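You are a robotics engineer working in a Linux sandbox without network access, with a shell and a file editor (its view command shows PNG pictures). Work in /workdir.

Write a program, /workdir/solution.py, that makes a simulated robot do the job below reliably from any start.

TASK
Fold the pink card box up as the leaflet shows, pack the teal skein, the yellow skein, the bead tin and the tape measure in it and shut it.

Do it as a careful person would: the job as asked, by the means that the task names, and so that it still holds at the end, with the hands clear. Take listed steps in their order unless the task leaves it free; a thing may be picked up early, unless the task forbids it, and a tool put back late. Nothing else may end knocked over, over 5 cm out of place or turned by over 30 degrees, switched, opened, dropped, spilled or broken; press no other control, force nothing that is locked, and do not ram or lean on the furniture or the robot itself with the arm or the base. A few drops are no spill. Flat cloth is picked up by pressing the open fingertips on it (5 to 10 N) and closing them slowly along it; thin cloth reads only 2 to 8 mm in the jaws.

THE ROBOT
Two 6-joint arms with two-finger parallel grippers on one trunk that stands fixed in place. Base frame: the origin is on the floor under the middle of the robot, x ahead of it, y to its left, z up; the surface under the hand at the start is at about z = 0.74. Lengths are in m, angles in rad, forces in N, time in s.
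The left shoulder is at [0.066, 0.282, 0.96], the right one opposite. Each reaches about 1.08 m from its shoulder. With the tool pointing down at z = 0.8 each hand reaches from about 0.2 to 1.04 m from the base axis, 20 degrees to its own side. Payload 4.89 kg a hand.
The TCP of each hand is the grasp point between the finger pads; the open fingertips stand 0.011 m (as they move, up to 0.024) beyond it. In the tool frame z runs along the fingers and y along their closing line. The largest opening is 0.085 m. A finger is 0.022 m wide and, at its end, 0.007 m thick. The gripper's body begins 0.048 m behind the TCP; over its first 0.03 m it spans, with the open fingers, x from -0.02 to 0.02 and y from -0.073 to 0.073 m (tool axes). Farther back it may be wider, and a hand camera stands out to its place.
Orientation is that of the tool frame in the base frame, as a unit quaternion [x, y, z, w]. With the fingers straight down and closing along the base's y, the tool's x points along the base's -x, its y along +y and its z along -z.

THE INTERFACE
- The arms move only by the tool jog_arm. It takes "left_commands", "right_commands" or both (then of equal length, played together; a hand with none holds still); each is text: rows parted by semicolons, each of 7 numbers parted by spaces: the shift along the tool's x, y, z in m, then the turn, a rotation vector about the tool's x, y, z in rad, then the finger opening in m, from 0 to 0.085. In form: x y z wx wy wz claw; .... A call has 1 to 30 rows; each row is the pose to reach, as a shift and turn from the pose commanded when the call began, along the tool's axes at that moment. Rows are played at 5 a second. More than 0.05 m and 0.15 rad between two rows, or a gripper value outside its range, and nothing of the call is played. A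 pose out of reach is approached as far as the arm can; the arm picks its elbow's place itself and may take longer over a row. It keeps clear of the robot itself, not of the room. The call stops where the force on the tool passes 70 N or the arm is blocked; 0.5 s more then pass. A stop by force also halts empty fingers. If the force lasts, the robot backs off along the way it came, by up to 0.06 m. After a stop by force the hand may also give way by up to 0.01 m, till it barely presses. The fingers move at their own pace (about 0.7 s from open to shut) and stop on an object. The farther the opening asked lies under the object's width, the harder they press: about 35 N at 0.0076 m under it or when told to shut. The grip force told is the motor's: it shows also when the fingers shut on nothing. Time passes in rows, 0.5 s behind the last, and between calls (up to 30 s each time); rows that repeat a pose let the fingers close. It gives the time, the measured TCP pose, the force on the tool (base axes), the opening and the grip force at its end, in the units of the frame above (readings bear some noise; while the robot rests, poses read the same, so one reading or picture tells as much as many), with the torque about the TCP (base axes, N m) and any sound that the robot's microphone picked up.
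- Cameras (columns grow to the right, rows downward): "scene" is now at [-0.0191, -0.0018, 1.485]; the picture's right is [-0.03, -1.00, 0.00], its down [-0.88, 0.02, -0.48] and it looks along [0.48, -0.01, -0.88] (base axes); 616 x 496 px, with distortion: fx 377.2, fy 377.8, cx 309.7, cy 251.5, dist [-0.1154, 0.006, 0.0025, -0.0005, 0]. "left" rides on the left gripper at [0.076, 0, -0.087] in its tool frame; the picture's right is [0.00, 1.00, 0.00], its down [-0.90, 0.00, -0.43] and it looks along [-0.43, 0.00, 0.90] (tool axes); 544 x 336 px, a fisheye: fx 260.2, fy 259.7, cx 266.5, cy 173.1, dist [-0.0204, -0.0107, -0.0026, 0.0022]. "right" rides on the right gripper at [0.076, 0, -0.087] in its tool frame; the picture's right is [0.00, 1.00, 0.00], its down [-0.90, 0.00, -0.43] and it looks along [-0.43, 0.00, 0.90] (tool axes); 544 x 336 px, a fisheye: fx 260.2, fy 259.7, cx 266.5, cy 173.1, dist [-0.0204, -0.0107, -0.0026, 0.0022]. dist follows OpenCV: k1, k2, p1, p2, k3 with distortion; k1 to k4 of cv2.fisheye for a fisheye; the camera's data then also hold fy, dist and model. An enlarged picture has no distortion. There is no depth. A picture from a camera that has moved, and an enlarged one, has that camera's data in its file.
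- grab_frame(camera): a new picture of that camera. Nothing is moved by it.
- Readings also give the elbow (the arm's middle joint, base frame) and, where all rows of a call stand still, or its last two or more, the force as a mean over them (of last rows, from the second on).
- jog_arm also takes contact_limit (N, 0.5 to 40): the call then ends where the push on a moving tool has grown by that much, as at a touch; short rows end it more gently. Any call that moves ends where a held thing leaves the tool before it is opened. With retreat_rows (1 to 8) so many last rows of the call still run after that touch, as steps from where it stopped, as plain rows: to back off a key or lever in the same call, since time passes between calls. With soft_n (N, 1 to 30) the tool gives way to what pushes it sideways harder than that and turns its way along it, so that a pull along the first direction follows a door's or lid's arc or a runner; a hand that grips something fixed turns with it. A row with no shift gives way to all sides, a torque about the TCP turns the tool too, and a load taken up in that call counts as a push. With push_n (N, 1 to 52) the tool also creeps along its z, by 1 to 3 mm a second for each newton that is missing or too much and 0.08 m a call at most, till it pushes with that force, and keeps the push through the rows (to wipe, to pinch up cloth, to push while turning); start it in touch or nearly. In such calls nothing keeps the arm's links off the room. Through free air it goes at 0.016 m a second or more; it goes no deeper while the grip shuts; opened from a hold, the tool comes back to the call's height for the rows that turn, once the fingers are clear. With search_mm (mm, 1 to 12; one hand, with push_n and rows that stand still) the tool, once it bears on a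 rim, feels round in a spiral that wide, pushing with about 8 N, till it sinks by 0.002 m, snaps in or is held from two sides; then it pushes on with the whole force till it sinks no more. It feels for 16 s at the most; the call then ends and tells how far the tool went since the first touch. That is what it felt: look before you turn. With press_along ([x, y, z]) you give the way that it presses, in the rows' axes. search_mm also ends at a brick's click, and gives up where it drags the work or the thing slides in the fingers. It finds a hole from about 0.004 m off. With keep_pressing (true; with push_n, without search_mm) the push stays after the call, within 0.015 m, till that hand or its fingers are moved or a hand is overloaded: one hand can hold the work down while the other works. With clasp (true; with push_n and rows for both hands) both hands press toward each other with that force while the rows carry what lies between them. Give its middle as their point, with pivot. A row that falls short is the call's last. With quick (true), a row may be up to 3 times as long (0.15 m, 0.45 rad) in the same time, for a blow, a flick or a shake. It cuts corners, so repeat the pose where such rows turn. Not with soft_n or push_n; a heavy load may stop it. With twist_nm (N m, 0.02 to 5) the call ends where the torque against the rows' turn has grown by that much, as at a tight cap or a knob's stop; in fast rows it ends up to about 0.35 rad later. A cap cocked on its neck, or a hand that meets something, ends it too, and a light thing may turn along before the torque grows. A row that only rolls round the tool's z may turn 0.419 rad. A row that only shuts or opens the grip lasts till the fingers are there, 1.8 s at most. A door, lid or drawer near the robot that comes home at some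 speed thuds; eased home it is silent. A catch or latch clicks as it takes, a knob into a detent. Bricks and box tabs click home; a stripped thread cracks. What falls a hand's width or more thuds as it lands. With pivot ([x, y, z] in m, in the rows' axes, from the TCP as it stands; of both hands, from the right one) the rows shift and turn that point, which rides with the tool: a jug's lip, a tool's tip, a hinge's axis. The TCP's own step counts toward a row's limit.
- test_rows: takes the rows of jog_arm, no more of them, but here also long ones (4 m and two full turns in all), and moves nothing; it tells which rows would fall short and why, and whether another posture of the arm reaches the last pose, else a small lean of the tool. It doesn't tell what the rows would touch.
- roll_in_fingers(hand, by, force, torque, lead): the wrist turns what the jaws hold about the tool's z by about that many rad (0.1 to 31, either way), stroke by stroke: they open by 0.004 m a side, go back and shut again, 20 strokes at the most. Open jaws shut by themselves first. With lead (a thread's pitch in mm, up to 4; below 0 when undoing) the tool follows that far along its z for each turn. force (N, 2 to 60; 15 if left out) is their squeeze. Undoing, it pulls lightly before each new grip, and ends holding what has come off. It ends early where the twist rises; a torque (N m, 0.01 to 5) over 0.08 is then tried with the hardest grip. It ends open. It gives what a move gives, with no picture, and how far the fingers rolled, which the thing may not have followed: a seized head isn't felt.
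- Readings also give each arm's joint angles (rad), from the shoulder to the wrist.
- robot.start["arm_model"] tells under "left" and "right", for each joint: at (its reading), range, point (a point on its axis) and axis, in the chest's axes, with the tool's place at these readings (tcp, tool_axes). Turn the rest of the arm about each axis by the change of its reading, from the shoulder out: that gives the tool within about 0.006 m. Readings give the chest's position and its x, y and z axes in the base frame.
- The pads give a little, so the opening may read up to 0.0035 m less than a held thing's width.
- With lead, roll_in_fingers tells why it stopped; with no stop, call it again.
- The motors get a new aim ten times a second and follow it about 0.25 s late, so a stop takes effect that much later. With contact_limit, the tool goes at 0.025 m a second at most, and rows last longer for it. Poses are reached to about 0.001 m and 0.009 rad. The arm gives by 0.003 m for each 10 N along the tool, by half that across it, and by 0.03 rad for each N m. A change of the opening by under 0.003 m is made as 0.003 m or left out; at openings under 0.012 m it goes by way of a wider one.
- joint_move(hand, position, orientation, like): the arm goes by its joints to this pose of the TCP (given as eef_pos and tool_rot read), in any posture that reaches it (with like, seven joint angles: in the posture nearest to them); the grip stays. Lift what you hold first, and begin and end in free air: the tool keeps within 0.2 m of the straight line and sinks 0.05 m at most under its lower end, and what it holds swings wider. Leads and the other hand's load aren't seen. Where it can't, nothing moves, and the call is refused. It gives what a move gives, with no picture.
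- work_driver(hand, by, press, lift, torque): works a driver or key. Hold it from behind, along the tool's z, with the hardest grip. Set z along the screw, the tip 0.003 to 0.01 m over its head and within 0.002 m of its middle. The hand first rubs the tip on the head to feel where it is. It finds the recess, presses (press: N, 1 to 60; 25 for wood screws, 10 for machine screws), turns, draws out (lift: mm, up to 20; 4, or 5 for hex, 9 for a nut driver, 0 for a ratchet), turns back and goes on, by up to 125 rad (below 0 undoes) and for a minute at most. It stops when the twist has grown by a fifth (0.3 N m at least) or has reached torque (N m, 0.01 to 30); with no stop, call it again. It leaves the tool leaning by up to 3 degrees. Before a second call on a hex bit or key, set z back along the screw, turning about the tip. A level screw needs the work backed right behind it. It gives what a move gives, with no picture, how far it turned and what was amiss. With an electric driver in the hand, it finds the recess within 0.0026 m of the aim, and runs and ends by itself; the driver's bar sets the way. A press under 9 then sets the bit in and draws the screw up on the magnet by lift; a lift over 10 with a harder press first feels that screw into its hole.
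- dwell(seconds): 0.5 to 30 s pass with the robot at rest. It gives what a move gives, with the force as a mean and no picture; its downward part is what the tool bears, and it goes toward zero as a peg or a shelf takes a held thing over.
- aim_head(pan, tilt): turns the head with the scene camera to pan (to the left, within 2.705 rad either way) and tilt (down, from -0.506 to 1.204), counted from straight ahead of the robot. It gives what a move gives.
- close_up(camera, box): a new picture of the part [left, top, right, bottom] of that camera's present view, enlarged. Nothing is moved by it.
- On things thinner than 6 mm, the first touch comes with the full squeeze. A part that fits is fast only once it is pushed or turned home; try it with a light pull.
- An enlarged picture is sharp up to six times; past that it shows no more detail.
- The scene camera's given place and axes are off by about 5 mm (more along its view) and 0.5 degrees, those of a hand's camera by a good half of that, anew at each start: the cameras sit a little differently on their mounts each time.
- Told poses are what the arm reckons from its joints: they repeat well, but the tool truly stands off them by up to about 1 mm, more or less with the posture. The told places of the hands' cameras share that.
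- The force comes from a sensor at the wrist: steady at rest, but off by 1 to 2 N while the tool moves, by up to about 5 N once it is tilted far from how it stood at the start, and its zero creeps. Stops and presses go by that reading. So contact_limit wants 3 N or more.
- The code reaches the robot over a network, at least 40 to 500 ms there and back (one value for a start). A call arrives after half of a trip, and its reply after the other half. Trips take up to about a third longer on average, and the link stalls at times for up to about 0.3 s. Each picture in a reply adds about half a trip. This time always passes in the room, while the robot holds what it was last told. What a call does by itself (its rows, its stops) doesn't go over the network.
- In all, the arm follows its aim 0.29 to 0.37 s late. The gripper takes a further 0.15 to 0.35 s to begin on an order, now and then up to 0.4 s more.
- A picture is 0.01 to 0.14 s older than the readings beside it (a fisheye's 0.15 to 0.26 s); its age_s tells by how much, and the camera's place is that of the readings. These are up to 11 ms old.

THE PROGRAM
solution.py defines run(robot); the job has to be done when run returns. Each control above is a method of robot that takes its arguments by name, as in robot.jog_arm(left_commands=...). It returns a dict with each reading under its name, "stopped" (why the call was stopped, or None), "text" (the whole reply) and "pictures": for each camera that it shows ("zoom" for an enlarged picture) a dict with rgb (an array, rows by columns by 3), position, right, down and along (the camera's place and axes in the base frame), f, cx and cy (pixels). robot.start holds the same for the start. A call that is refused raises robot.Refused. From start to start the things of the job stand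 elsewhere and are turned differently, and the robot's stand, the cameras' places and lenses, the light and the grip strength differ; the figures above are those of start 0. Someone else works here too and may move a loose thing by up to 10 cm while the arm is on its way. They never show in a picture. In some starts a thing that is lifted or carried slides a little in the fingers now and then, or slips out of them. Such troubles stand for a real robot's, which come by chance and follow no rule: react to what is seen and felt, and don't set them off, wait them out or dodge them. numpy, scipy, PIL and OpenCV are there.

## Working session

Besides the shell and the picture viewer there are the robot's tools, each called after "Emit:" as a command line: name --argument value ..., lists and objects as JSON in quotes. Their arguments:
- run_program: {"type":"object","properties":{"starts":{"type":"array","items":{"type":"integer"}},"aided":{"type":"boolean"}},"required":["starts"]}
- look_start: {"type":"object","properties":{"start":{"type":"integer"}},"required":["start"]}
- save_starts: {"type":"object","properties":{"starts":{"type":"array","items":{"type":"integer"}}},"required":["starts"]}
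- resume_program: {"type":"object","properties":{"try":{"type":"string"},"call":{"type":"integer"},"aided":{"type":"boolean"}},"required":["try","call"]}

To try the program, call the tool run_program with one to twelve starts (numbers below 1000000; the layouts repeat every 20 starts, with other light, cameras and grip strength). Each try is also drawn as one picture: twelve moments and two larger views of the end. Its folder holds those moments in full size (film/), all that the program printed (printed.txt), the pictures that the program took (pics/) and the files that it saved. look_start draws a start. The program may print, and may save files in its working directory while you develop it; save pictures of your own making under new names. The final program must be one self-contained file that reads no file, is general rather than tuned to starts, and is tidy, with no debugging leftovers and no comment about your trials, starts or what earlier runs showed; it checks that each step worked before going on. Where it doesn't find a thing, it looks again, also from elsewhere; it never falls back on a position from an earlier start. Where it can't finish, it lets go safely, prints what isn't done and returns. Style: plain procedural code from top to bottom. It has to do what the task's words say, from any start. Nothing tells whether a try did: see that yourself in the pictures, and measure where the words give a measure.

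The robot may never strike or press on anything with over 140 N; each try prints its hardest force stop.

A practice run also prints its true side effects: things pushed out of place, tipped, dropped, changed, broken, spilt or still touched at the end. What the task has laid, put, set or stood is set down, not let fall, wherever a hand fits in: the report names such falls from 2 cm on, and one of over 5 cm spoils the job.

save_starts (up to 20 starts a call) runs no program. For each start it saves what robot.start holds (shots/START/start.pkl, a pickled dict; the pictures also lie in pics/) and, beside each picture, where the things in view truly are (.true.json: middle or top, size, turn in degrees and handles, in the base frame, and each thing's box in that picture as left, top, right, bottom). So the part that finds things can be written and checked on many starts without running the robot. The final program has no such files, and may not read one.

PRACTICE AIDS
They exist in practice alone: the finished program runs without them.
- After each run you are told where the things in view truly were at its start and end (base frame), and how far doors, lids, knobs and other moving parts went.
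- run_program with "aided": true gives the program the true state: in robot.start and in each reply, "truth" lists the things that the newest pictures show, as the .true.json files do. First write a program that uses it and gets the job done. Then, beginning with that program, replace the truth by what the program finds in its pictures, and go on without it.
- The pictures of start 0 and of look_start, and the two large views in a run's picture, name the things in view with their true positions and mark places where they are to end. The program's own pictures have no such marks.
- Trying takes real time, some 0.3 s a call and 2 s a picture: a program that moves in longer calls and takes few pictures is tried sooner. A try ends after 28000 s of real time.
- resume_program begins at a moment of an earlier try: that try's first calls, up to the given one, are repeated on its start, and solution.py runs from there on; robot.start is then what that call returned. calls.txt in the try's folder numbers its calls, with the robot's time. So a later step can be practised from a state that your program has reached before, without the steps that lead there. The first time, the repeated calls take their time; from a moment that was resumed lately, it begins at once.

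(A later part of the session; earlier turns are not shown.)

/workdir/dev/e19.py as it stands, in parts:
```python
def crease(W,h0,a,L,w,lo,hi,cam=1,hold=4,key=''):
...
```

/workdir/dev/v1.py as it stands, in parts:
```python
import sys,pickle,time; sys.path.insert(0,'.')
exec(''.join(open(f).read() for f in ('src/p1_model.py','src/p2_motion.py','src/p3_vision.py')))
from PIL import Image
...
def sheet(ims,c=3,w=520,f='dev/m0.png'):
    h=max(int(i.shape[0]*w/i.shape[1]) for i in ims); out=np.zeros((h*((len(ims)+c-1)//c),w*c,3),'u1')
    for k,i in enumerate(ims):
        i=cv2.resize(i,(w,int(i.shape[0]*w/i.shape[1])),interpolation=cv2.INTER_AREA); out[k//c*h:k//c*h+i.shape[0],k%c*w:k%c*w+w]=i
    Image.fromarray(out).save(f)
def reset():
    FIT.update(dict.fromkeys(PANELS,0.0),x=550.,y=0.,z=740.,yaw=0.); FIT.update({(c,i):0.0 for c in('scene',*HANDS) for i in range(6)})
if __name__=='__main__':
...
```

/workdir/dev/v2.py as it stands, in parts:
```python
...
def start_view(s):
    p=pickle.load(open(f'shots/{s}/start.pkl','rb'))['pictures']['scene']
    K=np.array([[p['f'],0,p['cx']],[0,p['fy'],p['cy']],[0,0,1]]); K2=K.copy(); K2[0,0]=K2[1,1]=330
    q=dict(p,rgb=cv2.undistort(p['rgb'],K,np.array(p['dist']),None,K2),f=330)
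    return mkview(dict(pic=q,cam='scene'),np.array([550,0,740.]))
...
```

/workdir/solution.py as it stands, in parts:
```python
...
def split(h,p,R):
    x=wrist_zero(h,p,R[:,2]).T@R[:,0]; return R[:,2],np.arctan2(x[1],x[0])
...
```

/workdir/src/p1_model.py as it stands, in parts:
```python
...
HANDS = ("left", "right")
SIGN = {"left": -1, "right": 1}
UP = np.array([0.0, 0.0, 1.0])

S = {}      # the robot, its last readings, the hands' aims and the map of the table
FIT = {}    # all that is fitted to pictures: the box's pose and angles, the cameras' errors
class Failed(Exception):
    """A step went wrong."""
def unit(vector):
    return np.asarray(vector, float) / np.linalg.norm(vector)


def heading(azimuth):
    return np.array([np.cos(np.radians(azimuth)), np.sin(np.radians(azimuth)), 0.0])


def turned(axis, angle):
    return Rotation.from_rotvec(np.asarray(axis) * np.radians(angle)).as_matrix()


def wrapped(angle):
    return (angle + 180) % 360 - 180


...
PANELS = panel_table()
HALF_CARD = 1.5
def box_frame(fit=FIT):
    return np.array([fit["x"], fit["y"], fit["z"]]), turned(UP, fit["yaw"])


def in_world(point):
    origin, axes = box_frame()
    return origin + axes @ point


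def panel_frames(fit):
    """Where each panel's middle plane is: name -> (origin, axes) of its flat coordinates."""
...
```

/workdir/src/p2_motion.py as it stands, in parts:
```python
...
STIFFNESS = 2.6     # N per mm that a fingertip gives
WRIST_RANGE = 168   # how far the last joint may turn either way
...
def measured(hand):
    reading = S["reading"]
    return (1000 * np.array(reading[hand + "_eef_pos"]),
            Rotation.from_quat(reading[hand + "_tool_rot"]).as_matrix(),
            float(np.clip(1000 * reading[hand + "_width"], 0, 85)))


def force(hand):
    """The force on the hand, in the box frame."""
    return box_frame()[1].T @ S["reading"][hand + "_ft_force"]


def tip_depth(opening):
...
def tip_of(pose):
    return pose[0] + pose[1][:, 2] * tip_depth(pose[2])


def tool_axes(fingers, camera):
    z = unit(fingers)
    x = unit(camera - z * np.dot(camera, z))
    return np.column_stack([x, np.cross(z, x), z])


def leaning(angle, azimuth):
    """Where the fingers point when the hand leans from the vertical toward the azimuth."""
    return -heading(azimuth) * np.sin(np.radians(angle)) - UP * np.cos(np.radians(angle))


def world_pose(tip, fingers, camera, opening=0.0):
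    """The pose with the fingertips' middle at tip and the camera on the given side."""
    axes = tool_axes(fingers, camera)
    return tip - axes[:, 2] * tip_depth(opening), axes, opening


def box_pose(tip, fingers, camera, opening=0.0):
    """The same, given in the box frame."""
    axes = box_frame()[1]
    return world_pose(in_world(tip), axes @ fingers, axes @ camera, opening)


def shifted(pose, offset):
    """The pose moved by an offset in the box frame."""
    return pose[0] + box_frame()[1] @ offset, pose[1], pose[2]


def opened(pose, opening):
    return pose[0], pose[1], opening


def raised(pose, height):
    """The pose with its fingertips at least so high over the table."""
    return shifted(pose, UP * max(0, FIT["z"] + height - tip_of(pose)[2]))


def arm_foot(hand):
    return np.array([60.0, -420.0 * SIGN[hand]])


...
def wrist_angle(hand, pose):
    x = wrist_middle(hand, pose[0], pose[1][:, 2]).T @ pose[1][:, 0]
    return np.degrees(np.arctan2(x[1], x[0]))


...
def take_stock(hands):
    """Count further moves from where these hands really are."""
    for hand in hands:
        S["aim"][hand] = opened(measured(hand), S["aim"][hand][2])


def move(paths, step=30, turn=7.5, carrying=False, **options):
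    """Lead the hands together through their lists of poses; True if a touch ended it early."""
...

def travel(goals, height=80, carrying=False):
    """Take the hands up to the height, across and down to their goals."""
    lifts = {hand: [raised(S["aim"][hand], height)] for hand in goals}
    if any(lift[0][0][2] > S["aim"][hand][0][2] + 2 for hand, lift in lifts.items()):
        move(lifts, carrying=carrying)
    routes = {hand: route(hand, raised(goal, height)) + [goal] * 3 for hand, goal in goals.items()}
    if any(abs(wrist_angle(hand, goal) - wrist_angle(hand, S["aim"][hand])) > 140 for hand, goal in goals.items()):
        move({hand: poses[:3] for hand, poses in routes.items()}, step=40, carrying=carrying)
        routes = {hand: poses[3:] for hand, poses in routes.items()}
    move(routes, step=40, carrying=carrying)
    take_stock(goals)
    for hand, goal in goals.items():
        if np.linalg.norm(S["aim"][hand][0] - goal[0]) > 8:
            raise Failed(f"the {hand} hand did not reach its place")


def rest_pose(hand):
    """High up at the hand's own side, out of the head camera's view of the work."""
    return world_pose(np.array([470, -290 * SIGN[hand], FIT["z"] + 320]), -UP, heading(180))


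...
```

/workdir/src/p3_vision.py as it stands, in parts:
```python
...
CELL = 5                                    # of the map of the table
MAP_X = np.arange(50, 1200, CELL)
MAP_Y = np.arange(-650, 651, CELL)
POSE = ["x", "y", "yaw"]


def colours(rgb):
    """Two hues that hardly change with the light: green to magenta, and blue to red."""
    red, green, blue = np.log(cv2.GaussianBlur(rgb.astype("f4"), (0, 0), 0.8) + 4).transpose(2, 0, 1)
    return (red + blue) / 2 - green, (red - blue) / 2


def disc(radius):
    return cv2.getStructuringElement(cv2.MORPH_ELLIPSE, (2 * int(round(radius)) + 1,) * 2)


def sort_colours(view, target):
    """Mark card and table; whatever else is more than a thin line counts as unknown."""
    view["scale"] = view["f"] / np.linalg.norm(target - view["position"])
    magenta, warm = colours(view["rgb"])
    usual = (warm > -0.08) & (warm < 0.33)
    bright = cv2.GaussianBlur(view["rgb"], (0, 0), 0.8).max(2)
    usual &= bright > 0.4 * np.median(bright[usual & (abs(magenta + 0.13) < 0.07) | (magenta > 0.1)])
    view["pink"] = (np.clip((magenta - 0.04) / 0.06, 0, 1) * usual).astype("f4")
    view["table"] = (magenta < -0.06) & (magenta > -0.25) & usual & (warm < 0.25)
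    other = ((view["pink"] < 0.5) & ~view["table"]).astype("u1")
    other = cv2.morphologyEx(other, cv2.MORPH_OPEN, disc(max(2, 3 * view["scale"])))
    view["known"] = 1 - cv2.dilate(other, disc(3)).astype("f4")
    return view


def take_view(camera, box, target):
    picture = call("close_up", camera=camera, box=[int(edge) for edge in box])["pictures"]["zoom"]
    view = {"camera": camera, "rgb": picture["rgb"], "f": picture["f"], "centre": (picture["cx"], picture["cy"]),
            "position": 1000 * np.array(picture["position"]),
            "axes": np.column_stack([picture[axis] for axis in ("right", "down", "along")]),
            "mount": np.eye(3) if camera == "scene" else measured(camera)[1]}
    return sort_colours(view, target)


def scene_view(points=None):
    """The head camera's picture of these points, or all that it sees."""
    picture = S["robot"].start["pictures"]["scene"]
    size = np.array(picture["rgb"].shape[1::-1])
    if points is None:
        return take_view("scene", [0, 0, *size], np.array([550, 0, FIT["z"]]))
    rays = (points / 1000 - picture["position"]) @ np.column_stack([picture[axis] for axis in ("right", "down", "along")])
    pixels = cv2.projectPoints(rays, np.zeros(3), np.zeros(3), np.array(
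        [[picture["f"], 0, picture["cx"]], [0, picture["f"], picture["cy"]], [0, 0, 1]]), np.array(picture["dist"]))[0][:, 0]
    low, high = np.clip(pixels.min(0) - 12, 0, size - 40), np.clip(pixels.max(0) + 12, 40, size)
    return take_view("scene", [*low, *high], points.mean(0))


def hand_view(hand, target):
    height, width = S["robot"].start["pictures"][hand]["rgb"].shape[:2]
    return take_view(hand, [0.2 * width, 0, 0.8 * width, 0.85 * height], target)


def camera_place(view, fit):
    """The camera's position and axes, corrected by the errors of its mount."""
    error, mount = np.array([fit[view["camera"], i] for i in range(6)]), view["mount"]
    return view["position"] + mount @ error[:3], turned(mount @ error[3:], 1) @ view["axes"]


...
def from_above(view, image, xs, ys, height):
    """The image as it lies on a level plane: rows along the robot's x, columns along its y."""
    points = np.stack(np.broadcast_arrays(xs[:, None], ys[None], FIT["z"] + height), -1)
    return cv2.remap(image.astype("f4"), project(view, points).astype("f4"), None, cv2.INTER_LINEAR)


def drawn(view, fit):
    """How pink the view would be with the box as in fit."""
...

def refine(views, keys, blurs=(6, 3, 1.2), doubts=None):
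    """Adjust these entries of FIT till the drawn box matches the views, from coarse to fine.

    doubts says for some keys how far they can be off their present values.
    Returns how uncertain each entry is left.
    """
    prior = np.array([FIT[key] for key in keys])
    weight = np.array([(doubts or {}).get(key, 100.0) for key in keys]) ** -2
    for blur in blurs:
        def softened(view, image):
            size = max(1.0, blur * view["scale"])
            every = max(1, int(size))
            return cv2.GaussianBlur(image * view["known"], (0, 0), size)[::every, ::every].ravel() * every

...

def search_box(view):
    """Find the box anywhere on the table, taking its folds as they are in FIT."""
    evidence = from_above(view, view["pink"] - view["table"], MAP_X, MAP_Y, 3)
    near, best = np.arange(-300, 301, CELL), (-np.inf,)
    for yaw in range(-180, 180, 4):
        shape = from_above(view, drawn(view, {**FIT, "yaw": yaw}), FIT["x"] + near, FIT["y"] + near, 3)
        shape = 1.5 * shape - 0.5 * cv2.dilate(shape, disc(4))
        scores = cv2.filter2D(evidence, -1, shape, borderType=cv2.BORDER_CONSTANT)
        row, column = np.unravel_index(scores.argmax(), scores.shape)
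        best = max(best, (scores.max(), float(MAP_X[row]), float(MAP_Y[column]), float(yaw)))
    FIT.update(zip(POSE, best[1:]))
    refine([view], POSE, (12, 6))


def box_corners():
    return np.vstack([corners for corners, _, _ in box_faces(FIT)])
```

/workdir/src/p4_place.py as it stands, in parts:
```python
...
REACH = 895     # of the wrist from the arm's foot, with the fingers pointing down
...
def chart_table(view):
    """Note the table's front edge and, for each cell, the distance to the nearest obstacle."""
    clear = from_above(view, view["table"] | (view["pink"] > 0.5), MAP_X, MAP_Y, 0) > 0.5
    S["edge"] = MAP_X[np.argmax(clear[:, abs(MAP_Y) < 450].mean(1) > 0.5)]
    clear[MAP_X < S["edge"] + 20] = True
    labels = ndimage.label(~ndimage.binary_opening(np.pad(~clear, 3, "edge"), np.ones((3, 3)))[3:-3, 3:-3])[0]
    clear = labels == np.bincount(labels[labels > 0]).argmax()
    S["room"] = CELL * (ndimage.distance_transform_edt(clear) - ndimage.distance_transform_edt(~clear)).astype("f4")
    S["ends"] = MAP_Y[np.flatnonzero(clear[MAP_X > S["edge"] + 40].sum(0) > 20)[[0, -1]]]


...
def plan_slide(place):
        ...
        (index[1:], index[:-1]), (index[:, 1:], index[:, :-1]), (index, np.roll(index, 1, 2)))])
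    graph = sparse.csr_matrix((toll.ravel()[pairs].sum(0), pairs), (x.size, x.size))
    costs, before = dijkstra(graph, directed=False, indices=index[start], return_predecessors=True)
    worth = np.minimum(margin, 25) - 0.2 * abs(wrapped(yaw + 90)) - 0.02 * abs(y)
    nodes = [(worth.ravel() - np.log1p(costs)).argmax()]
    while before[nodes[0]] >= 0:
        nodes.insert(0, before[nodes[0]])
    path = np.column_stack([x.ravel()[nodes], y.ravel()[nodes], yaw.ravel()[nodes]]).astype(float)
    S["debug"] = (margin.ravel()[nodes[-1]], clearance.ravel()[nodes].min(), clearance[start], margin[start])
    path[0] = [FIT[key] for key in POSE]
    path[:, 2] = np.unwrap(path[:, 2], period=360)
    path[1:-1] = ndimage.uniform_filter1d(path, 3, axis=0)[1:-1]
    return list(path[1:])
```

View /workdir/dev/m0.png

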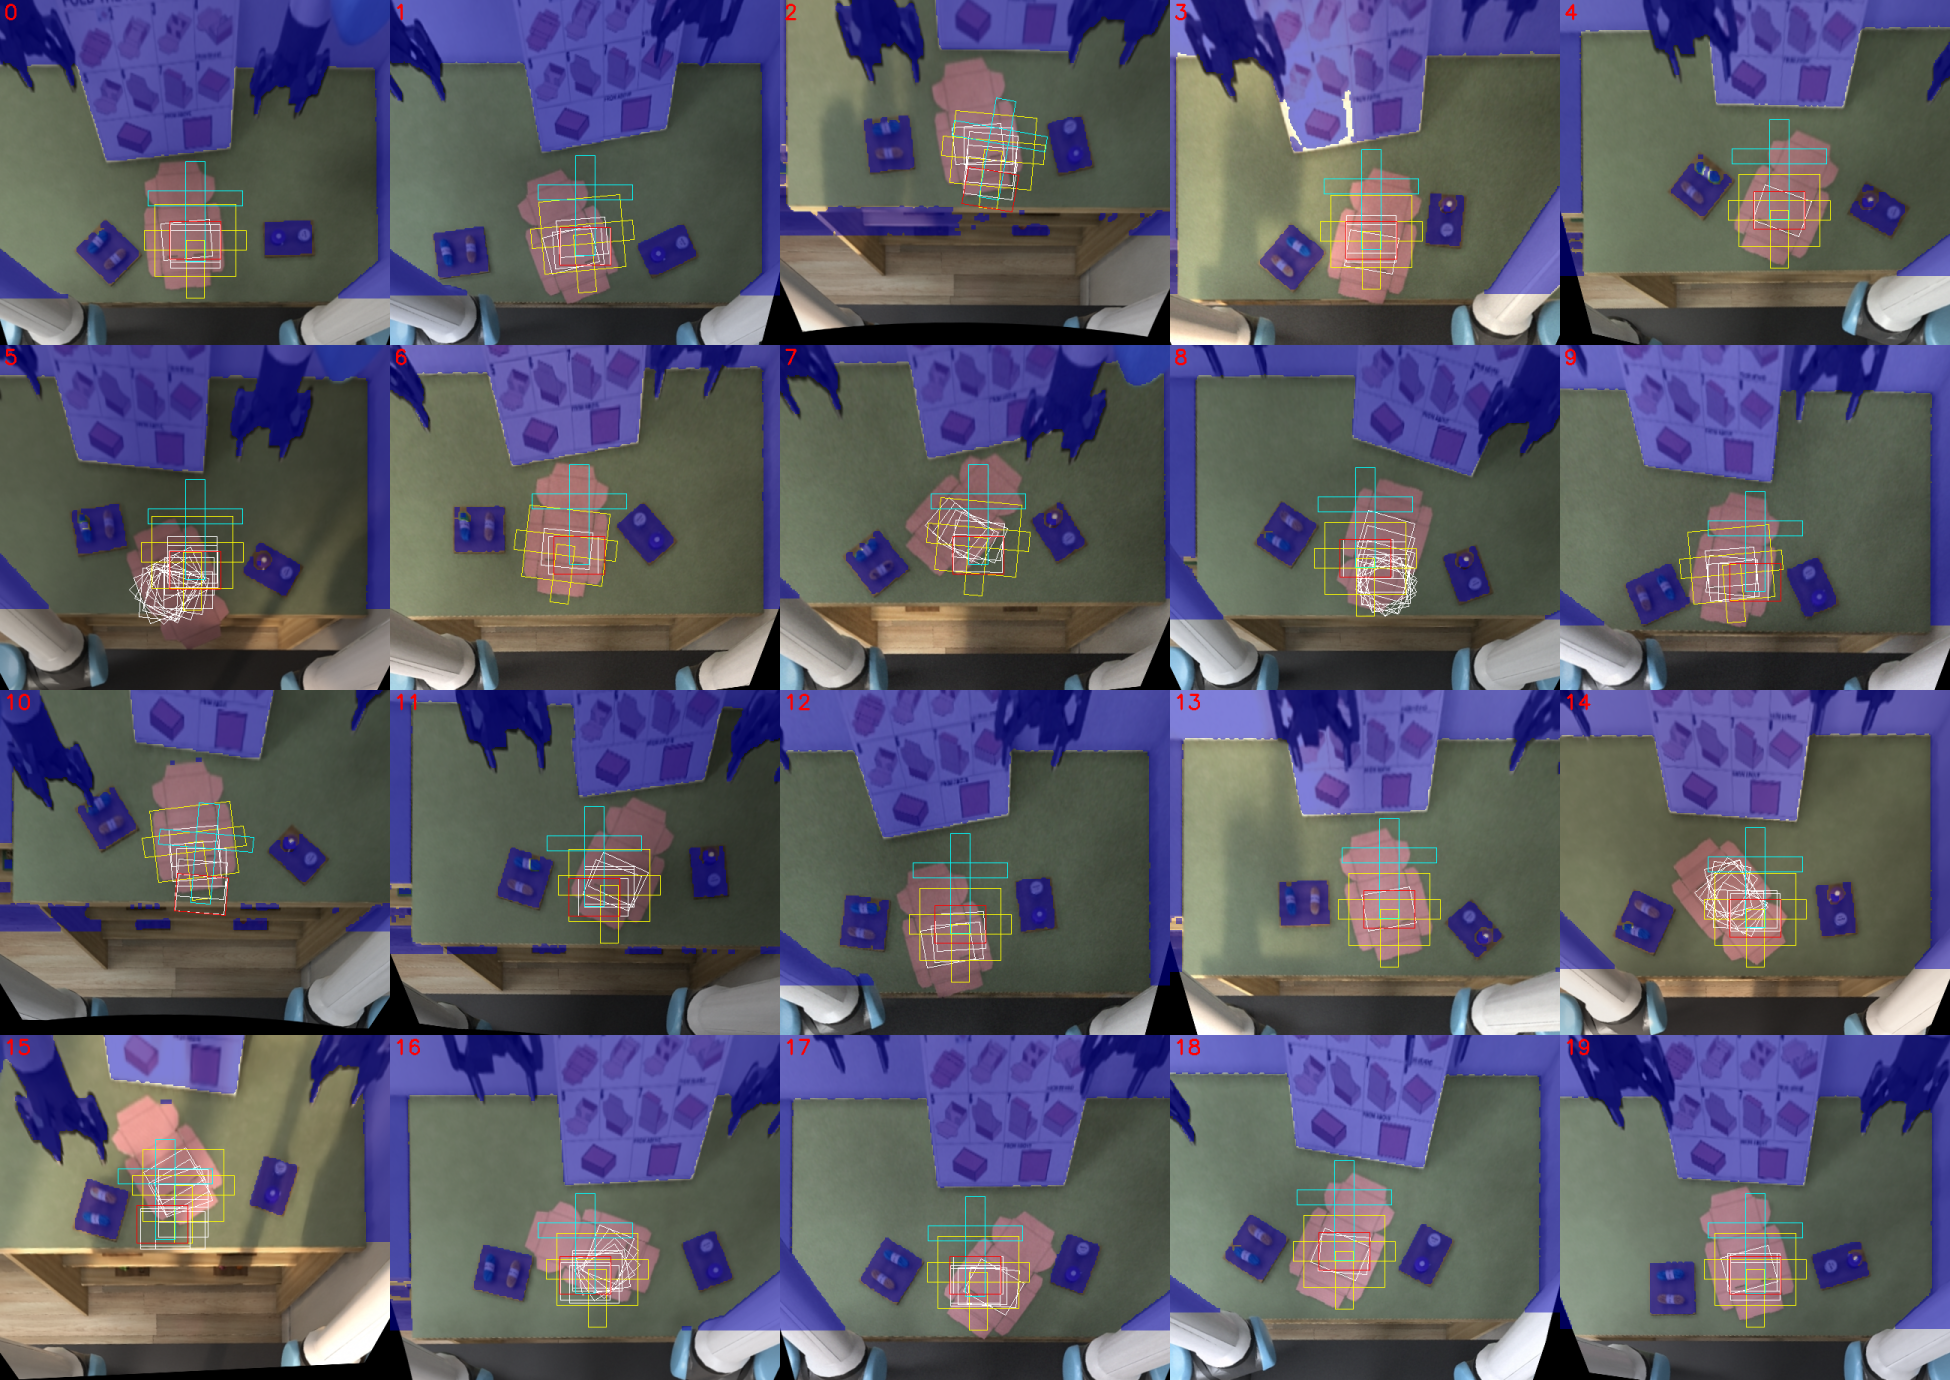

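```bash
cd /workdir; python3 - <<'E'
p='src/p4_place.py'; s=open(p).read()
a=s.index('    clear = from_above(view'); b=s.index('    S["room"] =')
s=s[:a]+'''    table, pink = (from_above(view, view[colour], MAP_X, MAP_Y, 0) for colour in ("table", "pink"))
    S["edge"] = MAP_X[np.argmax(table[:, abs(MAP_Y) < 450].mean(1) > 0.3)]
    clear = cv2.GaussianBlur(table + pink, (0, 0), 1.3) > 0.45
    clear[MAP_X < S["edge"] + 20] = True
    labels = ndimage.label(clear)[0]
    clear = labels == np.bincount(labels[clear]).argmax()
'''+s[b:]
s=s.replace('''    S["debug"] = (margin.ravel()[nodes[-1]], clearance.ravel()[nodes].min(), clearance[start], margin[start])
''','''    S["debug"] = (margin.ravel()[nodes[-1]], clearance.ravel()[nodes].min(), clearance[start], margin[start])  #DEV
''')
open(p,'w').write(s)

p='src/p3_vision.py'; s=open(p).read()
s=s.replace('''& usual & (warm < 0.25)''','''& usual & (warm < 0.25) & (bright < 245)''')
a=s.index('def scene_view('); b=s.index('def camera_place(')
s=s[:a]+'''def scene_view(points=None):
    """The head camera's picture of these points, or all that it sees."""
    picture = S["first"]["scene"]
    size = np.array(picture["rgb"].shape[1::-1])
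    if points is None:
        return take_view("scene", [0, 0, *size], np.array([550, 0, FIT["z"]]))
    lens = np.array([[picture["f"], 0, picture["cx"]], [0, picture["f"], picture["cy"]], [0, 0, 1]])
    rays = (points / 1000 - picture["position"]) @ camera_axes(picture)
    pixels = cv2.projectPoints(rays, np.zeros(3), np.zeros(3), lens, np.array(picture["dist"]))[0][:, 0]
    low, high = np.clip(pixels.min(0) - 12, 0, size - 40), np.clip(pixels.max(0) + 12, 40, size)
    return take_view("scene", [*low, *high], points.mean(0))


def hand_view(hand, target):
    height, width = S["first"][hand]["rgb"].shape[:2]
    return take_view(hand, [0.12 * width, 0, 0.86 * width, height], target)


'''+s[b:]
s=s.replace('''def take_view(''','''def camera_axes(picture):
    return np.column_stack([picture[axis] for axis in ("right", "down", "along")])


def take_view(''').replace('''            "position": 1000 * np.array(picture["position"]),
            "axes": np.column_stack([picture[axis] for axis in ("right", "down", "along")]),
''','''            "position": 1000 * np.array(picture["position"]), "axes": camera_axes(picture),
''')
s=s.replace('''def refine(views, keys''','''def softened(view, image, blur):
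    """The known part of the image, blurred by so many mm and thinned out."""
    size = max(1.0, blur * view["scale"])
    every = int(size)
    return cv2.GaussianBlur(image * view["known"], (0, 0), size)[::every, ::every].ravel() * every


def slope(view, key, blur):
    """How the softened drawing changes with one entry of FIT."""
    camera, number = key if isinstance(key, tuple) else (view["camera"], 0)
    if camera != view["camera"]:
        return 0 * softened(view, view["pink"], blur)
    step = blur * (0.06 if number > 2 and camera == "scene" else 0.2 if number > 2 or key == "yaw" else 0.5)
    before, after = (drawn(view, {**FIT, key: FIT[key] + way * step}) for way in (-1, 1))
    return softened(view, after - before, blur) / (2 * step)


def refine(views, keys''')
a=s.index('        def softened(view, image):'); b=s.index('def search_box(')
s=s[:a]+'''        slopes = [np.column_stack([slope(view, key, blur) for key in keys]) for view in views]
        for _ in range(4):
            normal, pull = np.diag(weight), weight * (prior - [FIT[key] for key in keys])
            for view, jacobian in zip(views, slopes):
                normal = normal + jacobian.T @ jacobian
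                pull = pull + jacobian.T @ softened(view, view["pink"] - drawn(view, FIT), blur)
            for key, change in zip(keys, np.linalg.solve(normal, pull)):
                FIT[key] += change


def scan(views, panel):
    """Set the panel to the angle, out of all, that matches the views best."""
    def misfit(angle):
        return sum(np.sum(softened(view, view["pink"] - drawn(view, {**FIT, panel: angle}), 2) ** 2) for view in views)
    FIT[panel] = min([FIT[panel], *range(0, 125, 6)], key=misfit)


def check_match(views):
    """Fail if bare table shows where the box is taken to be."""
    for view in views:
        bare = ((drawn(view, FIT) > 0.5) & view["table"]).astype("u1")
        if cv2.erode(bare, disc(3 * view["scale"])).sum() / view["scale"] ** 2 > 150:
            raise Failed("the box does not look as it should")


'''+s[b:]
s=s.replace('''    Returns how uncertain each entry is left.
''','')
s+='''

def look(*folded, loose=()):
    """Fit the box's pose to new pictures, and the angles of the panels just folded or loose."""
    corners, before = box_corners(), [FIT[key] for key in POSE]
    views = [scene_view(corners)]
    for hand in HANDS:
        tip = tip_of(measured(hand))
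        if np.linalg.norm(corners - tip, axis=1).min() < 170:
            view = hand_view(hand, np.array([*tip[:2], FIT["z"] + 20]))
            if ((corners - view["position"]) @ view["axes"][:, 2]).min() > 10:
                views.append(view)
    for panel in folded:
        scan(views, panel)
    refine(views, POSE + [*folded, *loose], (6, 2.5, 1.2), dict.fromkeys([*folded, *loose], 3.0))
    S["views"] = views  #DEV
    check_match(views)
    if np.linalg.norm(np.subtract([FIT[key] for key in POSE], before) * [1, 1, 3]) > 25:
        raise Failed("the box has been moved")
'''
open(p,'w').write(s)

p='src/p2_motion.py'; s=open(p).read()
s=s.replace('''S["reading"][hand + "_ft_force"]

''','''(S["reading"][hand + "_ft_force"] - S["tare"][hand])

''')
s=s.replace('''def shifted(''','''def panel_pose(fit, panel, tip, fingers, camera, opening):
    """The same, given on the flat blank and folded along with the panel."""
    origin, axes = panel_frames(fit)[panel]
    return world_pose(origin + axes @ tip, axes @ fingers, axes @ camera, opening)


def edge_pose(point, azimuth, lean, opening=0.0, spin=0):
    """Leaning toward the azimuth, the fingertips' inner edge at the point, the camera spun away from outside."""
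    outward = heading(azimuth) * np.cos(np.radians(lean)) - UP * np.sin(np.radians(lean))
    return box_pose(point + 11 * outward, leaning(lean, azimuth), heading(azimuth + spin), opening)


def shifted(''')
a=s.index('def rest_pose(')
s=s[:a]+'''def hover():
    """A height at which the fingertips pass over the box."""
    return max(70, box_corners()[:, 2].max() - FIT["z"] + 25)


def rise(*hands):
    move({hand: [raised(S["aim"][hand], hover())] for hand in hands}, step=20)


def park(*hands):
    """Take the hands high up to their own sides, out of the head camera's view of the work."""
    travel({hand: world_pose(np.array([470, -290 * SIGN[hand], FIT["z"] + 320]), -UP, heading(180), 50)
            for hand in hands}, hover())
'''
s=s.replace('def travel(goals, height=80, carrying=False)','def travel(goals, height, carrying=False)')
open(p,'w').write(s)
E
cat > src/p5_fold.py <<'E'


# ---------------------------------------------------------------- finding and sliding the box

def hand_on(side):
    """The hand toward which this side of the box (-1 or 1) faces."""
    return "left" if box_frame()[1][1, 0] * side > 0 else "right"


def nearer_side():
    """The side of the box whose hand has the shorter reach to its far end."""
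    return 1 if (hand_on(1) == "left") == (in_world([0, 300, 0])[1] > 0) else -1


def approach(goals):
    """Hover over the poses that goals() gives, look at the box once more, and go down to them."""
    travel({hand: raised(pose, hover()) for hand, pose in goals().items()}, hover())
    look()
    if move({hand: [raised(pose, hover()), pose] for hand, pose in goals().items()}, step=12, contact_limit=8):
        raise Failed("a hand met something on its way down")
    take_stock(goals())
    S["tare"].update({hand: np.array(S["reading"][hand + "_ft_force"]) for hand in goals()})


def find_box():
    park(*HANDS)
    view = scene_view()
    search_box(view)
    chart_table(view)


def survey():
    """Find the flat box, feel the table's height on it and learn the cameras' errors from it."""
    FIT.update(dict.fromkeys(CAMERA_ERRORS, 0.0))
    find_box()
    middle, views, hand = in_world([0, 45, 0]), [], hand_on(nearer_side())
    travel({hand: world_pose(in_world([0, 0, 25]), -UP, heading(180))}, hover())
    if not move({hand: [shifted(S["aim"][hand], -45 * UP)]}, step=2, contact_limit=4):
        raise Failed("the table is not where it should be")
    FIT["z"] = tip_of(measured(hand))[2] - 2 * HALF_CARD
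    for hand in sorted(HANDS, key=hand.__ne__):
        for azimuth, height in ((90, 200), (180, 120), (270, 170)):
            tip = np.array([min(middle[0], 680), middle[1] - 40 * SIGN[hand], FIT["z"] + height])
            travel({hand: world_pose(tip, -UP, heading(azimuth), 85)}, 120)
            views.append(hand_view(hand, middle))
        park(hand)
    views.append(scene_view(box_corners()))
    refine(views, POSE + list(CAMERA_ERRORS), (10, 5, 2.5, 1.2), CAMERA_ERRORS)
    S["views"] = views  #DEV
    check_match(views)
    chart_table(scene_view())


def side_pinch(fit, side, way, opening):
    """The jaws over a raised side wall, the camera toward the lid (way 1) or the front."""
    return panel_pose(fit, SIDE[side] + " side", (105 * side, 12, 0), (-side, 0, 0), (0, way, 0), opening)


def slide(path):
    """Pinch a side wall and draw the box over the table, as far along the path as one grip reaches."""
    fits = [FIT] + [{**FIT, **dict(zip(POSE, pose))} for pose in path]

    def extent(grip):
        hand, poses = grip[0], [side_pinch(fit, *grip[1:], 0) for fit in fits]
        angles = np.unwrap([wrist_angle(hand, pose) for pose in poses], period=360)
        reaches = np.array([np.linalg.norm((pose[0] - 242 * pose[1][:, 2])[:2] - arm_foot(hand)) for pose in poses])
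        return np.cumprod((abs(angles) < WRIST_RANGE - 8) & (reaches < REACH)).sum(), -reaches.max() - abs(angles).max()

    hand, side, way = max(((hand, side, way) for hand in HANDS for side in SIDE for way in (-1, 1)
                           if FIT[SIDE[side] + " side"] > 50), key=extent)
    fits = fits[:max(1, extent((hand, side, way))[0])]
    approach(lambda: {hand: side_pinch(FIT, side, way, 36)})
    move({hand: [opened(S["aim"][hand], 0)] * 6})
    if measured(hand)[2] > 8:
        raise Failed("the jaws did not close on the side wall")
    move({hand: [shifted(side_pinch(fit, side, way, 0), UP) for fit in fits]}, step=12, turn=5, carrying=True)
    FIT.update({key: fits[-1][key] for key in POSE})
    move({hand: [side_pinch(FIT, side, way, 0)] * 2 + [side_pinch(FIT, side, way, 36)] * 5})
    rise(hand)
    look(loose=[SIDE[side] + " side"])


def bring_to(place):
    """Slide the box to where there is room for this stage of the work."""
    if not plan_slide(place):
        return
    for _ in range(3):
        park(*HANDS)
        chart_table(scene_view())
        path = plan_slide(place)
        if path:
            slide(path)
        if not path or not plan_slide(place):
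            return
    raise Failed("the box cannot be brought to a free place")


# ---------------------------------------------------------------- folding
# One hand holds the box down while the other folds. Card springs back to about 0.6 of the
# angle at which it was held, so each panel is pushed well past where it is to stay.

def holder_pose(x, y, azimuth, lean=22, opening=0, spin=0):
    return box_pose(np.array([x, y, 8 + 0.19 * lean]), leaning(lean, azimuth), heading(azimuth + spin), opening)


def hold_down(hand, wanted):
    """From a holder pose, press on the card with this force and with none sideways."""
    move({hand: [shifted(S["aim"][hand], -UP * depth) for depth in (4, 5 + wanted / STIFFNESS)]}, step=4)
    if force(hand)[2] < wanted / 2:
        raise Failed("the holding hand found nothing to press on")
    move({hand: [shifted(S["aim"][hand], (force(hand) - UP * wanted) / STIFFNESS)]})


def lift_edge(hand, at, azimuth, length):
    """Seat the fingertips on the table, push them against a flat panel's edge and draw it up."""
    move({hand: [at(length + 6, 4.5, 5), at(length + 6, 0, 5)]}, step=4)
    floor = np.clip((force(hand)[2] - 3.5) / STIFFNESS, -3, 3)
    move({hand: [at(length + 6, floor, 5), at(length - 7.5, floor, 5)]}, step=3)
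    push = force(hand) @ heading(azimuth)
    if push < 4:
        raise Failed("the fingers missed the panel's edge")
    depth = 7.5 + np.clip((17 - push) / 2.4, -4, 4)
    arc = [(length * np.cos(t) - depth * np.cos(0.6 * t), floor + 1.3 + length * np.sin(t) - depth * np.sin(0.6 * t))
           for t in np.radians(np.arange(3, 46, 3))]
    move({hand: [at(length - depth, floor, 5)] + [at(out, height, 5) for out, height in arc]}, step=4)
    move({hand: [at(length + 5, floor + 0.7 * length, 5)]}, step=8)


def behind_panel(length, angle):
    """Where (out from the crease, up) a finger that leans by 10 degrees keeps a panel at this angle."""
    cos, sin = np.cos(np.radians(angle)), np.sin(np.radians(angle))
    along = length if angle < 80 else length - 13
    out, height = along * cos + HALF_CARD * sin, HALF_CARD + along * sin - HALF_CARD * cos
    overlap = min(13, height - 4.5) if angle < 80 else 0
    return out - 0.17 * overlap, height - overlap


def fold(panel, side, holder, crease, azimuth, length, opening, push, least, spin=0, edge=None):
    """Fold a panel up till it stays at the least angle; the hand on the side folds, the other holds."""
    hand, other, edge = hand_on(side), hand_on(-side), edge or length

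    def at(out, height, lean=10):
        return edge_pose(np.array([*crease, height]) + out * heading(azimuth), azimuth, lean, opening, spin)

    if abs(wrist_angle(hand, at(edge, 0))) > WRIST_RANGE - 15:
        spin += 180
    for extra in (0, 7, 12):
        if FIT[panel] >= least:
            return
        approach(lambda: {other: holder_pose(*holder), hand: at(edge + 10, 10, 5)})
        hold_down(other, 33)
        if FIT[panel] < 15:
            lift_edge(hand, at, azimuth, edge)
        top = push + extra * (FIT[panel] >= 15)
        FIT[panel] = 0.56 * top
        over = [behind_panel(length, angle) for angle in np.linspace(16, top, int(top / 7))]
        move({hand: [at(edge + 6, 4.5)] + [at(*point) for point in over]}, step=12)
        call("dwell", seconds=4)
        back = [behind_panel(length, angle) for angle in np.linspace(top, 0.55 * top - 5, 7)]
        move({hand: [at(*point) for point in back] + [at(back[-1][0] + 22, back[-1][1])]}, step=12)
        rise(hand, other)
        look(panel)
    if FIT[panel] < least:
        raise Failed(f"the {panel} does not stay up")


def fold_side(side):
    azimuth = 90 - 90 * side
    spin = 180 * (abs(wrist_angle(hand_on(-side), holder_pose(-30 * side, 0, azimuth + 180))) > WRIST_RANGE - 8)
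    fold(SIDE[side] + " side", side, (-30 * side, 0, azimuth + 180, 22, 30, spin), (81.5 * side, 0), azimuth,
         length=48.5, opening=40, push=140, least=66)


def fold_first_side():
    """Fold the side that has more room beside it; it then serves as a handle."""
    def room(side):
        cells = [(in_world([170 * side, y, 0])[:2] - [MAP_X[0], MAP_Y[0]]) / CELL for y in (-33, 0, 33)]
        return min(ndimage.map_coordinates(S["room"], np.transpose(cells), order=1).min(),
                   in_world([170 * side, 0, 0])[0] - S["edge"]) + 10 * FIT[SIDE[side] + " side"]
    fold_side(max(SIDE, key=room))


def fold_sides():
    for side in SIDE:
        fold_side(side)


def ear_pose(side, end, angle, gap=0):
    """The shut fingers behind the ear at this end (-1 front, 1 back) when it is folded by the angle."""
    cos, sin, wall = np.cos(np.radians(angle)), np.sin(np.radians(angle)), turned([0, side, 0], 8)
    along, normal = wall @ [-side * sin, end * cos, 0], wall @ [side * cos, end * sin, 0]
    axes = tool_axes(leaning(12, 90 * end) - [0.14 * side, 0, 0], np.array([side, 0, 0]))
    finger = np.array([(x, y, -back) for wide, thick, back in ((11, 4, 0), (11, 6, 4), (7.5, 11, 6.5))
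                       for x in (-wide, wide) for y in (-thick, thick)]) @ axes.T
    tip = [81.5 * side, 58 * end, HALF_CARD] + 14 * wall[:, 2] + 38 * along
    return box_pose(tip + normal * (HALF_CARD + gap - (finger @ normal).min()), axes[:, 2], axes[:, 0])


def fold_ears(side):
    hand, other = hand_on(side), hand_on(-side)
    ears = {end: f"{SIDE[side]} {name} ear" for end, name in ((-1, "front"), (1, "back"))}
    ends = [end for end in ears if FIT[ears[end]] < 60]
    if not ends:
        return
    approach(lambda: {other: holder_pose(-30 * side, 0, 90 + 90 * side, 22, 30),
                      hand: ear_pose(side, ends[0], 0, gap=25)})
    hold_down(other, 32)
    for end in ends:
        move({hand: [ear_pose(side, end, 0, gap=25)]})
        FIT[ears[end]] = 80
        move({hand: [ear_pose(side, end, angle) for angle in np.linspace(0, 140, 16)]}, step=12)
        call("dwell", seconds=4)
        move({hand: [ear_pose(side, end, angle) for angle in np.linspace(126, 40, 7)] + [ear_pose(side, end, 0, gap=25)]},
             step=20)
    rise(hand, other)
    look(*ears.values(), loose=[SIDE[side] + " side"])
    if min(FIT[ear] for ear in ears.values()) < 60:
        raise Failed("an ear does not stay in")


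def crease_inner_wall():
    side = nearer_side()
    fold("inner", side, (-10 * side, 15, 90 + 60 * side, 22, 30), (0, -113), 270,
         length=49.5, opening=36, push=150, least=62)


def front_holder(side):
    return 0, 33, 90, 28, 0, 20 * side


def fold_front_wall():
    side = nearer_side()
    fold("front", side, front_holder(side), (0, -61.5), 270, length=50, opening=36, push=94, least=35, edge=56.7)


def jaws_pose(side, outer, inner):
    """The two pads' tips at these points (Y, Z) in the box's middle plane."""
    outer, inner = np.array([0, *outer]), np.array([0, *inner])
    _, y, z = inner - outer
    return box_pose((outer + inner) / 2, unit([0, z, -y]), np.array([side, 0, 0]), np.hypot(y, z))


def lock_front_wall():
    """Stand the front wall up, roll the inner wall over the ears and press its tabs into their slots."""
    side = nearer_side()
    hand, other = hand_on(side), hand_on(-side)

    def at_wall(angle, gap=0):
        cos, sin = np.cos(np.radians(angle)), np.sin(np.radians(angle))
        outer = np.array([-61.5 - 36 * cos - HALF_CARD * sin - gap, HALF_CARD + 36 * sin - HALF_CARD * cos])
        return jaws_pose(side, outer, outer + 60)

    def on_top(height):
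        return box_pose(np.array([-58 * side, -56.5, height]), leaning(35, 90 + 90 * side), np.array([-side, 0, 0]))

    approach(lambda: {other: holder_pose(*front_holder(side)), hand: at_wall(45, gap=25)})
    hold_down(other, 34)
    move({hand: [at_wall(angle) for angle in (45, 55, 65, 75, 85, 91)]}, step=10)
    roll = (((-63, 38), (-26, 70)), ((-63, 38), (-24, 56.5)), ((-63, 32), (-26, 44)), ((-63, 26), (-33, 30)),
            ((-63, 19), (-44, 20)))
    move({hand: [jaws_pose(side, *tips) for tips in roll for _ in range(3)]}, step=4, turn=2.3)
    FIT.update(front=90, top=90, inner=90, **{name + " side": 89 for name in HANDS})
    FIT.update({name + " front ear": 90 for name in HANDS})
    travel({other: on_top(68)}, 85)
    move({other: [on_top(46)]}, step=3)
    call("dwell", seconds=2.5)
    move({other: [on_top(60)]}, step=4)
    move({hand: [jaws_pose(side, (-63, 14), (-63 + opening, 14)) for opening in [13] * 5 + [9] * 6]}, step=4)
    move({other: [on_top(46)]}, step=2)
    move({other: [shifted(S["aim"][other], UP * np.clip((force(other)[2] - 55) / STIFFNESS, -12, 0))]}, step=2)
    call("dwell", seconds=1.5)
    move({hand: [opened(S["aim"][hand], 30)] * 4})
    rise(hand, other)
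    look(loose=["front", "left back ear", "right back ear"])
    if S["clicks"] < 2:
        raise Failed("the tabs did not click into their slots")


def fold_wing(side):
    azimuth = 90 - 90 * side
    fold(SIDE[side] + " wing", side, (-22 * side, 175, azimuth + 180), (77 * side, 180), azimuth,
         length=40.3, opening=18, push=163, least=90)


def fold_flap():
    side = nearer_side()
    fold("flap", side, (-25 * side, 140, 90 + 120 * side), (0, 222.4), 90,
         length=40.1, opening=36, push=105, least=48, spin=180)


def raise_back_wall():
    """Take the lid by a wing and swing it up about the back wall's crease."""
    side = nearer_side()
    hand, other = hand_on(side), hand_on(-side)

    def at(angle, opening=0):
        return panel_pose({**FIT, "back": angle}, SIDE[side] + " wing", (96 * side, 181.5, 0),
                          (-0.9 * side, -0.42, 0), (0, -1, 0), opening)

    if FIT["back"] > 25:
        return
    approach(lambda: {other: holder_pose(-33 * side, -15, 90 + 90 * side), hand: at(FIT["back"], 35)})
    hold_down(other, 15)
    move({hand: [at(FIT["back"])] * 6})
    move({hand: [at(angle) for angle in np.linspace(FIT["back"], 86, 16)]}, step=12, turn=4.6)
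    FIT.update(back=37, lid=6)
    call("dwell", seconds=3)
    move({hand: [at(angle) for angle in np.linspace(86, 54, 6)]}, step=12, turn=4.6)
    move({hand: [at(54, 35)] * 5})
    position, axes, opening = S["aim"][hand]
    move({hand: [(position - 50 * axes[:, 2], axes, opening)]})
    rise(hand, other)
    look("back", loose=["lid", "flap", "left wing", "right wing", "left back ear", "right back ear"])
    if FIT["back"] <= 25:
        raise Failed("the back wall does not stay up")
E
cat > src/p9_run.py <<'E'


# ---------------------------------------------------------------- the job

JOB = [
    ("finding the box", None, survey, ()),
    ("folding up one side", None, fold_first_side, ()),
    ("folding up the other side", "tray", fold_sides, ()),
    ("folding in the left ears", "tray", fold_ears, (-1,)),
    ("folding in the right ears", "tray", fold_ears, (1,)),
    ("creasing the inner wall", "tray", crease_inner_wall, ()),
    ("folding up the front wall", "tray", fold_front_wall, ()),
    ("locking the front wall", "tray", lock_front_wall, ()),
    ("creasing the left wing", "lid", fold_wing, (-1,)),
    ("creasing the right wing", "lid", fold_wing, (1,)),
    ("creasing the flap", "lid", fold_flap, ()),
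    ("folding up the back wall", "lid", raise_back_wall, ()),
]


def begin(robot):
    S.update(robot=robot, reading=robot.start, first=robot.start["pictures"], clicks=0, place=None)
    S["aim"] = {hand: measured(hand) for hand in HANDS}
    S["tare"] = {hand: np.zeros(3) for hand in HANDS}
    FIT.update(dict.fromkeys([*PANELS, *CAMERA_ERRORS, *POSE], 0.0), x=550.0, z=740.0)


def attempt(what, place, step, arguments):
    if place and place != S["place"]:
        bring_to(place)
        S["place"] = place
    step(*arguments)
    return True


def run(robot):
    begin(robot)
    for job in JOB:
        attempt(*job)
E
python3 - <<'E'
p='/workdir/src/p1_model.py'; s=open(p).read()
s=s.replace('SIGN = {"left": -1, "right": 1}\n','SIGN = {"left": -1, "right": 1}\nSIDE = {-1: "left", 1: "right"}\n'); open(p,'w').write(s)
p='/workdir/src/p3_vision.py'; s=open(p).read()
s=s.replace('POSE = ["x", "y", "yaw"]\n','''POSE = ["x", "y", "yaw"]
CAMERA_ERRORS = {(camera, number): doubt * (1 if number < 3 else 0.1)       # three shifts, three turns
                 for camera, doubt in (("scene", 5), ("left", 3), ("right", 3)) for number in range(6)}
'''); open(p,'w').write(s)
E
cat > dev/hook.py <<'E'


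# ======== DEV HOOK
import pickle as _pk, time as _tm, base64 as _b64, zlib as _zl
_D={'n':globals().get('_N0',0),'T':{},'k':0}
_call=call
_NAMES={'front':'front wall','top':'wall top','inner':'inner wall','back':'back wall','flap':'lid flap','left wing':'left lid wing','right wing':'right lid wing'}
def _f(v): return '('+' '.join(f'{x:.1f}' for x in v)+')'
def _tip(h): o,B=box_frame(); return B.T@(tip_of(measured(h))-o)
def call(name,**kw):
    r=_call(name,**kw); _D['n']+=1
    for t in r.get('truth') or []: _D['T'][t['name'].replace('pink card box ','')]=t
    if name!='close_up':
        import sys; fr=sys._getframe(1)
        while fr.f_code.co_name in('move','travel'): fr=fr.f_back
        snd=[l for l in r['text'].splitlines() if 'heard' in l]
        line=f"{_D['n']} {fr.f_code.co_name}:{fr.f_lineno} "+' | '.join(f"{h[0]}{_f(_tip(h))} F{_f(force(h))} w{measured(h)[2]:.0f}" for h in HANDS)+f" {(r['stopped'] or '')[:60]} {snd or ''}"
        with open('trace.txt','a') as f: f.write(line+'\n')
        if snd: print('   ',_D['n'],snd)
    return r
def _short(p): return ''.join(w[0] for w in p.split()) if ' ' in p else p
def _report(tag,panels=()):
    T=_D['T']; b=T.get('pink card box'); line=f"{_D['n']} {tag} {_f([FIT[k] for k in POSE])}"
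    if b: line+=' err'+_f([FIT['x']-1000*b['centre'][0],FIT['y']-1000*b['centre'][1],wrapped(FIT['yaw']-b['yaw'])])
    for p in panels:
        t=T.get(_NAMES.get(p,p)); line+=f" {_short(p)} {FIT[p]:.0f}"+(f"/{t['now']:.0f}" if t else '')
    with open('trace.txt','a') as f: f.write(line+'\n')
    return line
def _dump(tag):
    V=S.get('views',[]); _pk.dump((dict(FIT),[{k:v[k] for k in('camera','rgb','f','centre','position','axes','mount','scale')} for v in V],dict(_D['T'])),open(f"look{_D['n']:03d}.pkl",'wb'))
_look=look
def look(*folded,loose=()):
    try: _look(*folded,loose=loose)
    finally:
        _dump('look'); line=_report('look',[*folded,*loose])
        if folded or loose: print('   ',line)
_plan=plan_slide
def plan_slide(place):
    S['debug']=None; path=_plan(place)
    if path: print('    plan',place,len(path),_f(path[-1]),_f(S['debug']))
    return path
_attempt=attempt
def attempt(*job):
    i=JOB.index(job)
    if i<globals().get('_FROM',0) or i>=globals().get('_TO',99): return True
    _pk.dump((dict(FIT),{k:v for k,v in S.items() if k not in('robot','reading','views','first')}|{'first':{c:{**p,'rgb':p['rgb'][...,:0]} for c,p in S['first'].items()}},_D['n']),open(f'state{i:02d}.pkl','wb'))
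    print(f"[{i}] call {_D['n']} t={S['reading']['time_s']:.0f} {job[0]}")
    ok=_attempt(*job)
    if i==0: _dump('survey'); print('   ',_report('survey'),'z',round(FIT['z'],1),'edge',S['edge'])
    return ok
_begin=begin
def begin(robot):
    if '_STATE' not in globals(): return _begin(robot)
    fit,s,n=_pk.loads(_zl.decompress(_b64.b64decode(_STATE))); FIT.update(fit); S.update(s); S.update(robot=robot,reading=robot.start); _D['n']=n
    if 'left_eef_pos' not in robot.start: call('dwell',seconds=0.5)
E
cat > dev/mk <<'E'
#!/usr/bin/env python3
"""dev/mk [final] [to=N] [from=RUNDIR:N] [extra hook names]"""
import sys,glob,os,base64,zlib,pickle,py_compile
os.chdir('/workdir'); src=''.join(open(f).read() for f in sorted(glob.glob('src/p*.py')))
args=sys.argv[1:]
if 'final' in args: src=''.join(l for l in src.splitlines(True) if '#DEV' not in l)
else:
    src+=open('dev/hook.py').read()
    for a in args:
        if a.startswith('to='): src+=f'_TO={a[3:]}\n'
        elif a.startswith('from='):
            r,i=a[5:].split(':'); d=glob.glob(f'runs/{r}*')[0]; b=open(f'{d}/state{int(i):02d}.pkl','rb').read()
            src+=f'_FROM={i}\n_STATE="{base64.b64encode(zlib.compress(b)).decode()}"\n'; print('resume',d,'call',pickle.loads(b)[2])
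        else: src+=open(f'dev/{a}.py').read()
open('solution.py','w').write(src); py_compile.compile('solution.py',doraise=True)
E
sed -i "s/FIT.update({(c,i):0.0 for c in('scene',\*HANDS) for i in range(6)})/FIT.update(dict.fromkeys(CAMERA_ERRORS,0.0))/" dev/v1.py
python3 dev/v2.py 2 3 10 11 15 | cut -c1-200; dev/mk; python3 -m pyflakes solution.py 2>/dev/null | head
```

```text
2 e390 ends[-650  630] pose [724 -11 -79] sides [48 69] | tray n9 [700 -50 -95] [ 21  -5   5 -15] | lid n33 [560 -60 -95] [   5    5   40 -128] | shut n0   4.6
3 e200 ends[-650  630] pose [ 364  -23 -104] sides [ 2 37] | tray n13 [450 -20 -85] [ 20  20  22 -35] | lid n8 [400   0 -90] [ 25  20  20 -25] | shut n0   4.5
10 e375 ends[-650  650] pose [694   4 -83] sides [37 83] | tray n20 [680 -30 -95] [25 -5 -5 -5] | lid n54 [440 -30 -95] [  10   -5   29 -116] | shut n26 [ 570 -110  -90] [20 -7 10 -5] 5.1
11 e300 ends[-650  585] pose [ 578 -109 -114] sides [55 83] | tray n10 [560 -80 -90] [ 27  25  25 -50] | lid n10 [510 -30 -90] [ 27  30  30 -15] | shut n0   2.6
15 e490 ends[-565  650] pose [742  73 -59] sides [  5 140] | tray n16 [700  40 -85] [ 15   5   5 -70] | lid n22 [550 100 -90] [  19   18   18 -131] | shut n3 [570 110 -90] [20 35 45  0] 2.7
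```

```bash
cd /workdir; cat > dev/v3.py <<'E'
exec(open('dev/v2.py').read().split("if __name__=='__main__':\n  ims")[0])
ims=[]
for s in (2,10,11):
    reset(); v=start_view(s); m,w=colours(v['rgb'])
    ims+= [v['rgb'],np.dstack([v['pink']*255,v['table']*255,0*m]).astype('u1')]
    a=[from_above(v,i,MAP_X,MAP_Y,0) for i in (m,w,v['rgb'].max(2))]
    for x in (390,400,420,450,480,560): print(s,x,[np.round(np.percentile(i[MAP_X==x][0][60:200],[10,50,90]),2) for i in a])
sheet(ims,2,616)
E
python3 dev/v3.py
```

```text
2 390 [array([-0.07, -0.06, -0.05]), array([0.21, 0.22, 0.24]), array([78.06, 86.73, 93.7 ])]
2 400 [array([-0.07, -0.06, -0.05]), array([0.2 , 0.22, 0.24]), array([72.5 , 83.69, 88.03])]
2 420 [array([-0.07, -0.05, -0.03]), array([0.2 , 0.23, 0.31]), array([41.32, 70.18, 80.18])]
2 450 [array([-0.09, -0.07, -0.05]), array([0.21, 0.23, 0.28]), array([ 80.07,  86.34, 208.04])]
2 480 [array([-0.08, -0.07, -0.05]), array([0.21, 0.25, 0.35]), array([ 46.44,  69.49, 180.08])]
2 560 [array([-0.14, -0.12,  0.02]), array([0.02, 0.03, 0.08]), array([ 81.62,  96.15, 106.51])]
10 390 [array([-0.08, -0.07, -0.06]), array([0.2 , 0.21, 0.23]), array([73.96, 82.3 , 93.6 ])]
10 400 [array([-0.08, -0.07, -0.06]), array([0.2 , 0.22, 0.27]), array([57.23, 72.37, 91.03])]
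10 420 [array([-0.09, -0.07, -0.04]), array([0.21, 0.24, 0.32]), array([39.08, 65.89, 82.1 ])]
10 450 [array([-0.08, -0.07, -0.07]), array([0.2 , 0.22, 0.24]), array([68.47, 72.18, 75.11])]
10 480 [array([-0.07, -0.06, -0.05]), array([0.18, 0.2 , 0.22]), array([ 89.31, 104.7 , 111.46])]
10 560 [array([-0.14, -0.14,  0.19]), array([0.03, 0.03, 0.14]), array([ 86.  ,  94.83, 139.62])]
11 390 [array([-0.14, -0.13, -0.12]), array([0.03, 0.03, 0.04]), array([64.78, 83.72, 98.6 ])]
11 400 [array([-0.14, -0.13, -0.12]), array([0.03, 0.03, 0.04]), array([63.27, 83.68, 97.81])]
11 420 [array([-0.14, -0.13, -0.08]), array([0.03, 0.04, 0.06]), array([61.4 , 89.49, 99.44])]
11 450 [array([-0.14, -0.13,  0.2 ]), array([0.03, 0.04, 0.14]), array([ 60.58,  94.67, 120.03])]
11 480 [array([-0.14, -0.12,  0.19]), array([0.03, 0.05, 0.14]), array([ 59.49,  92.43, 113.6 ])]
11 560 [array([-0.14, -0.03,  0.2 ]), array([0.03, 0.13, 0.24]), array([ 55.15,  97.55, 129.45])]
```

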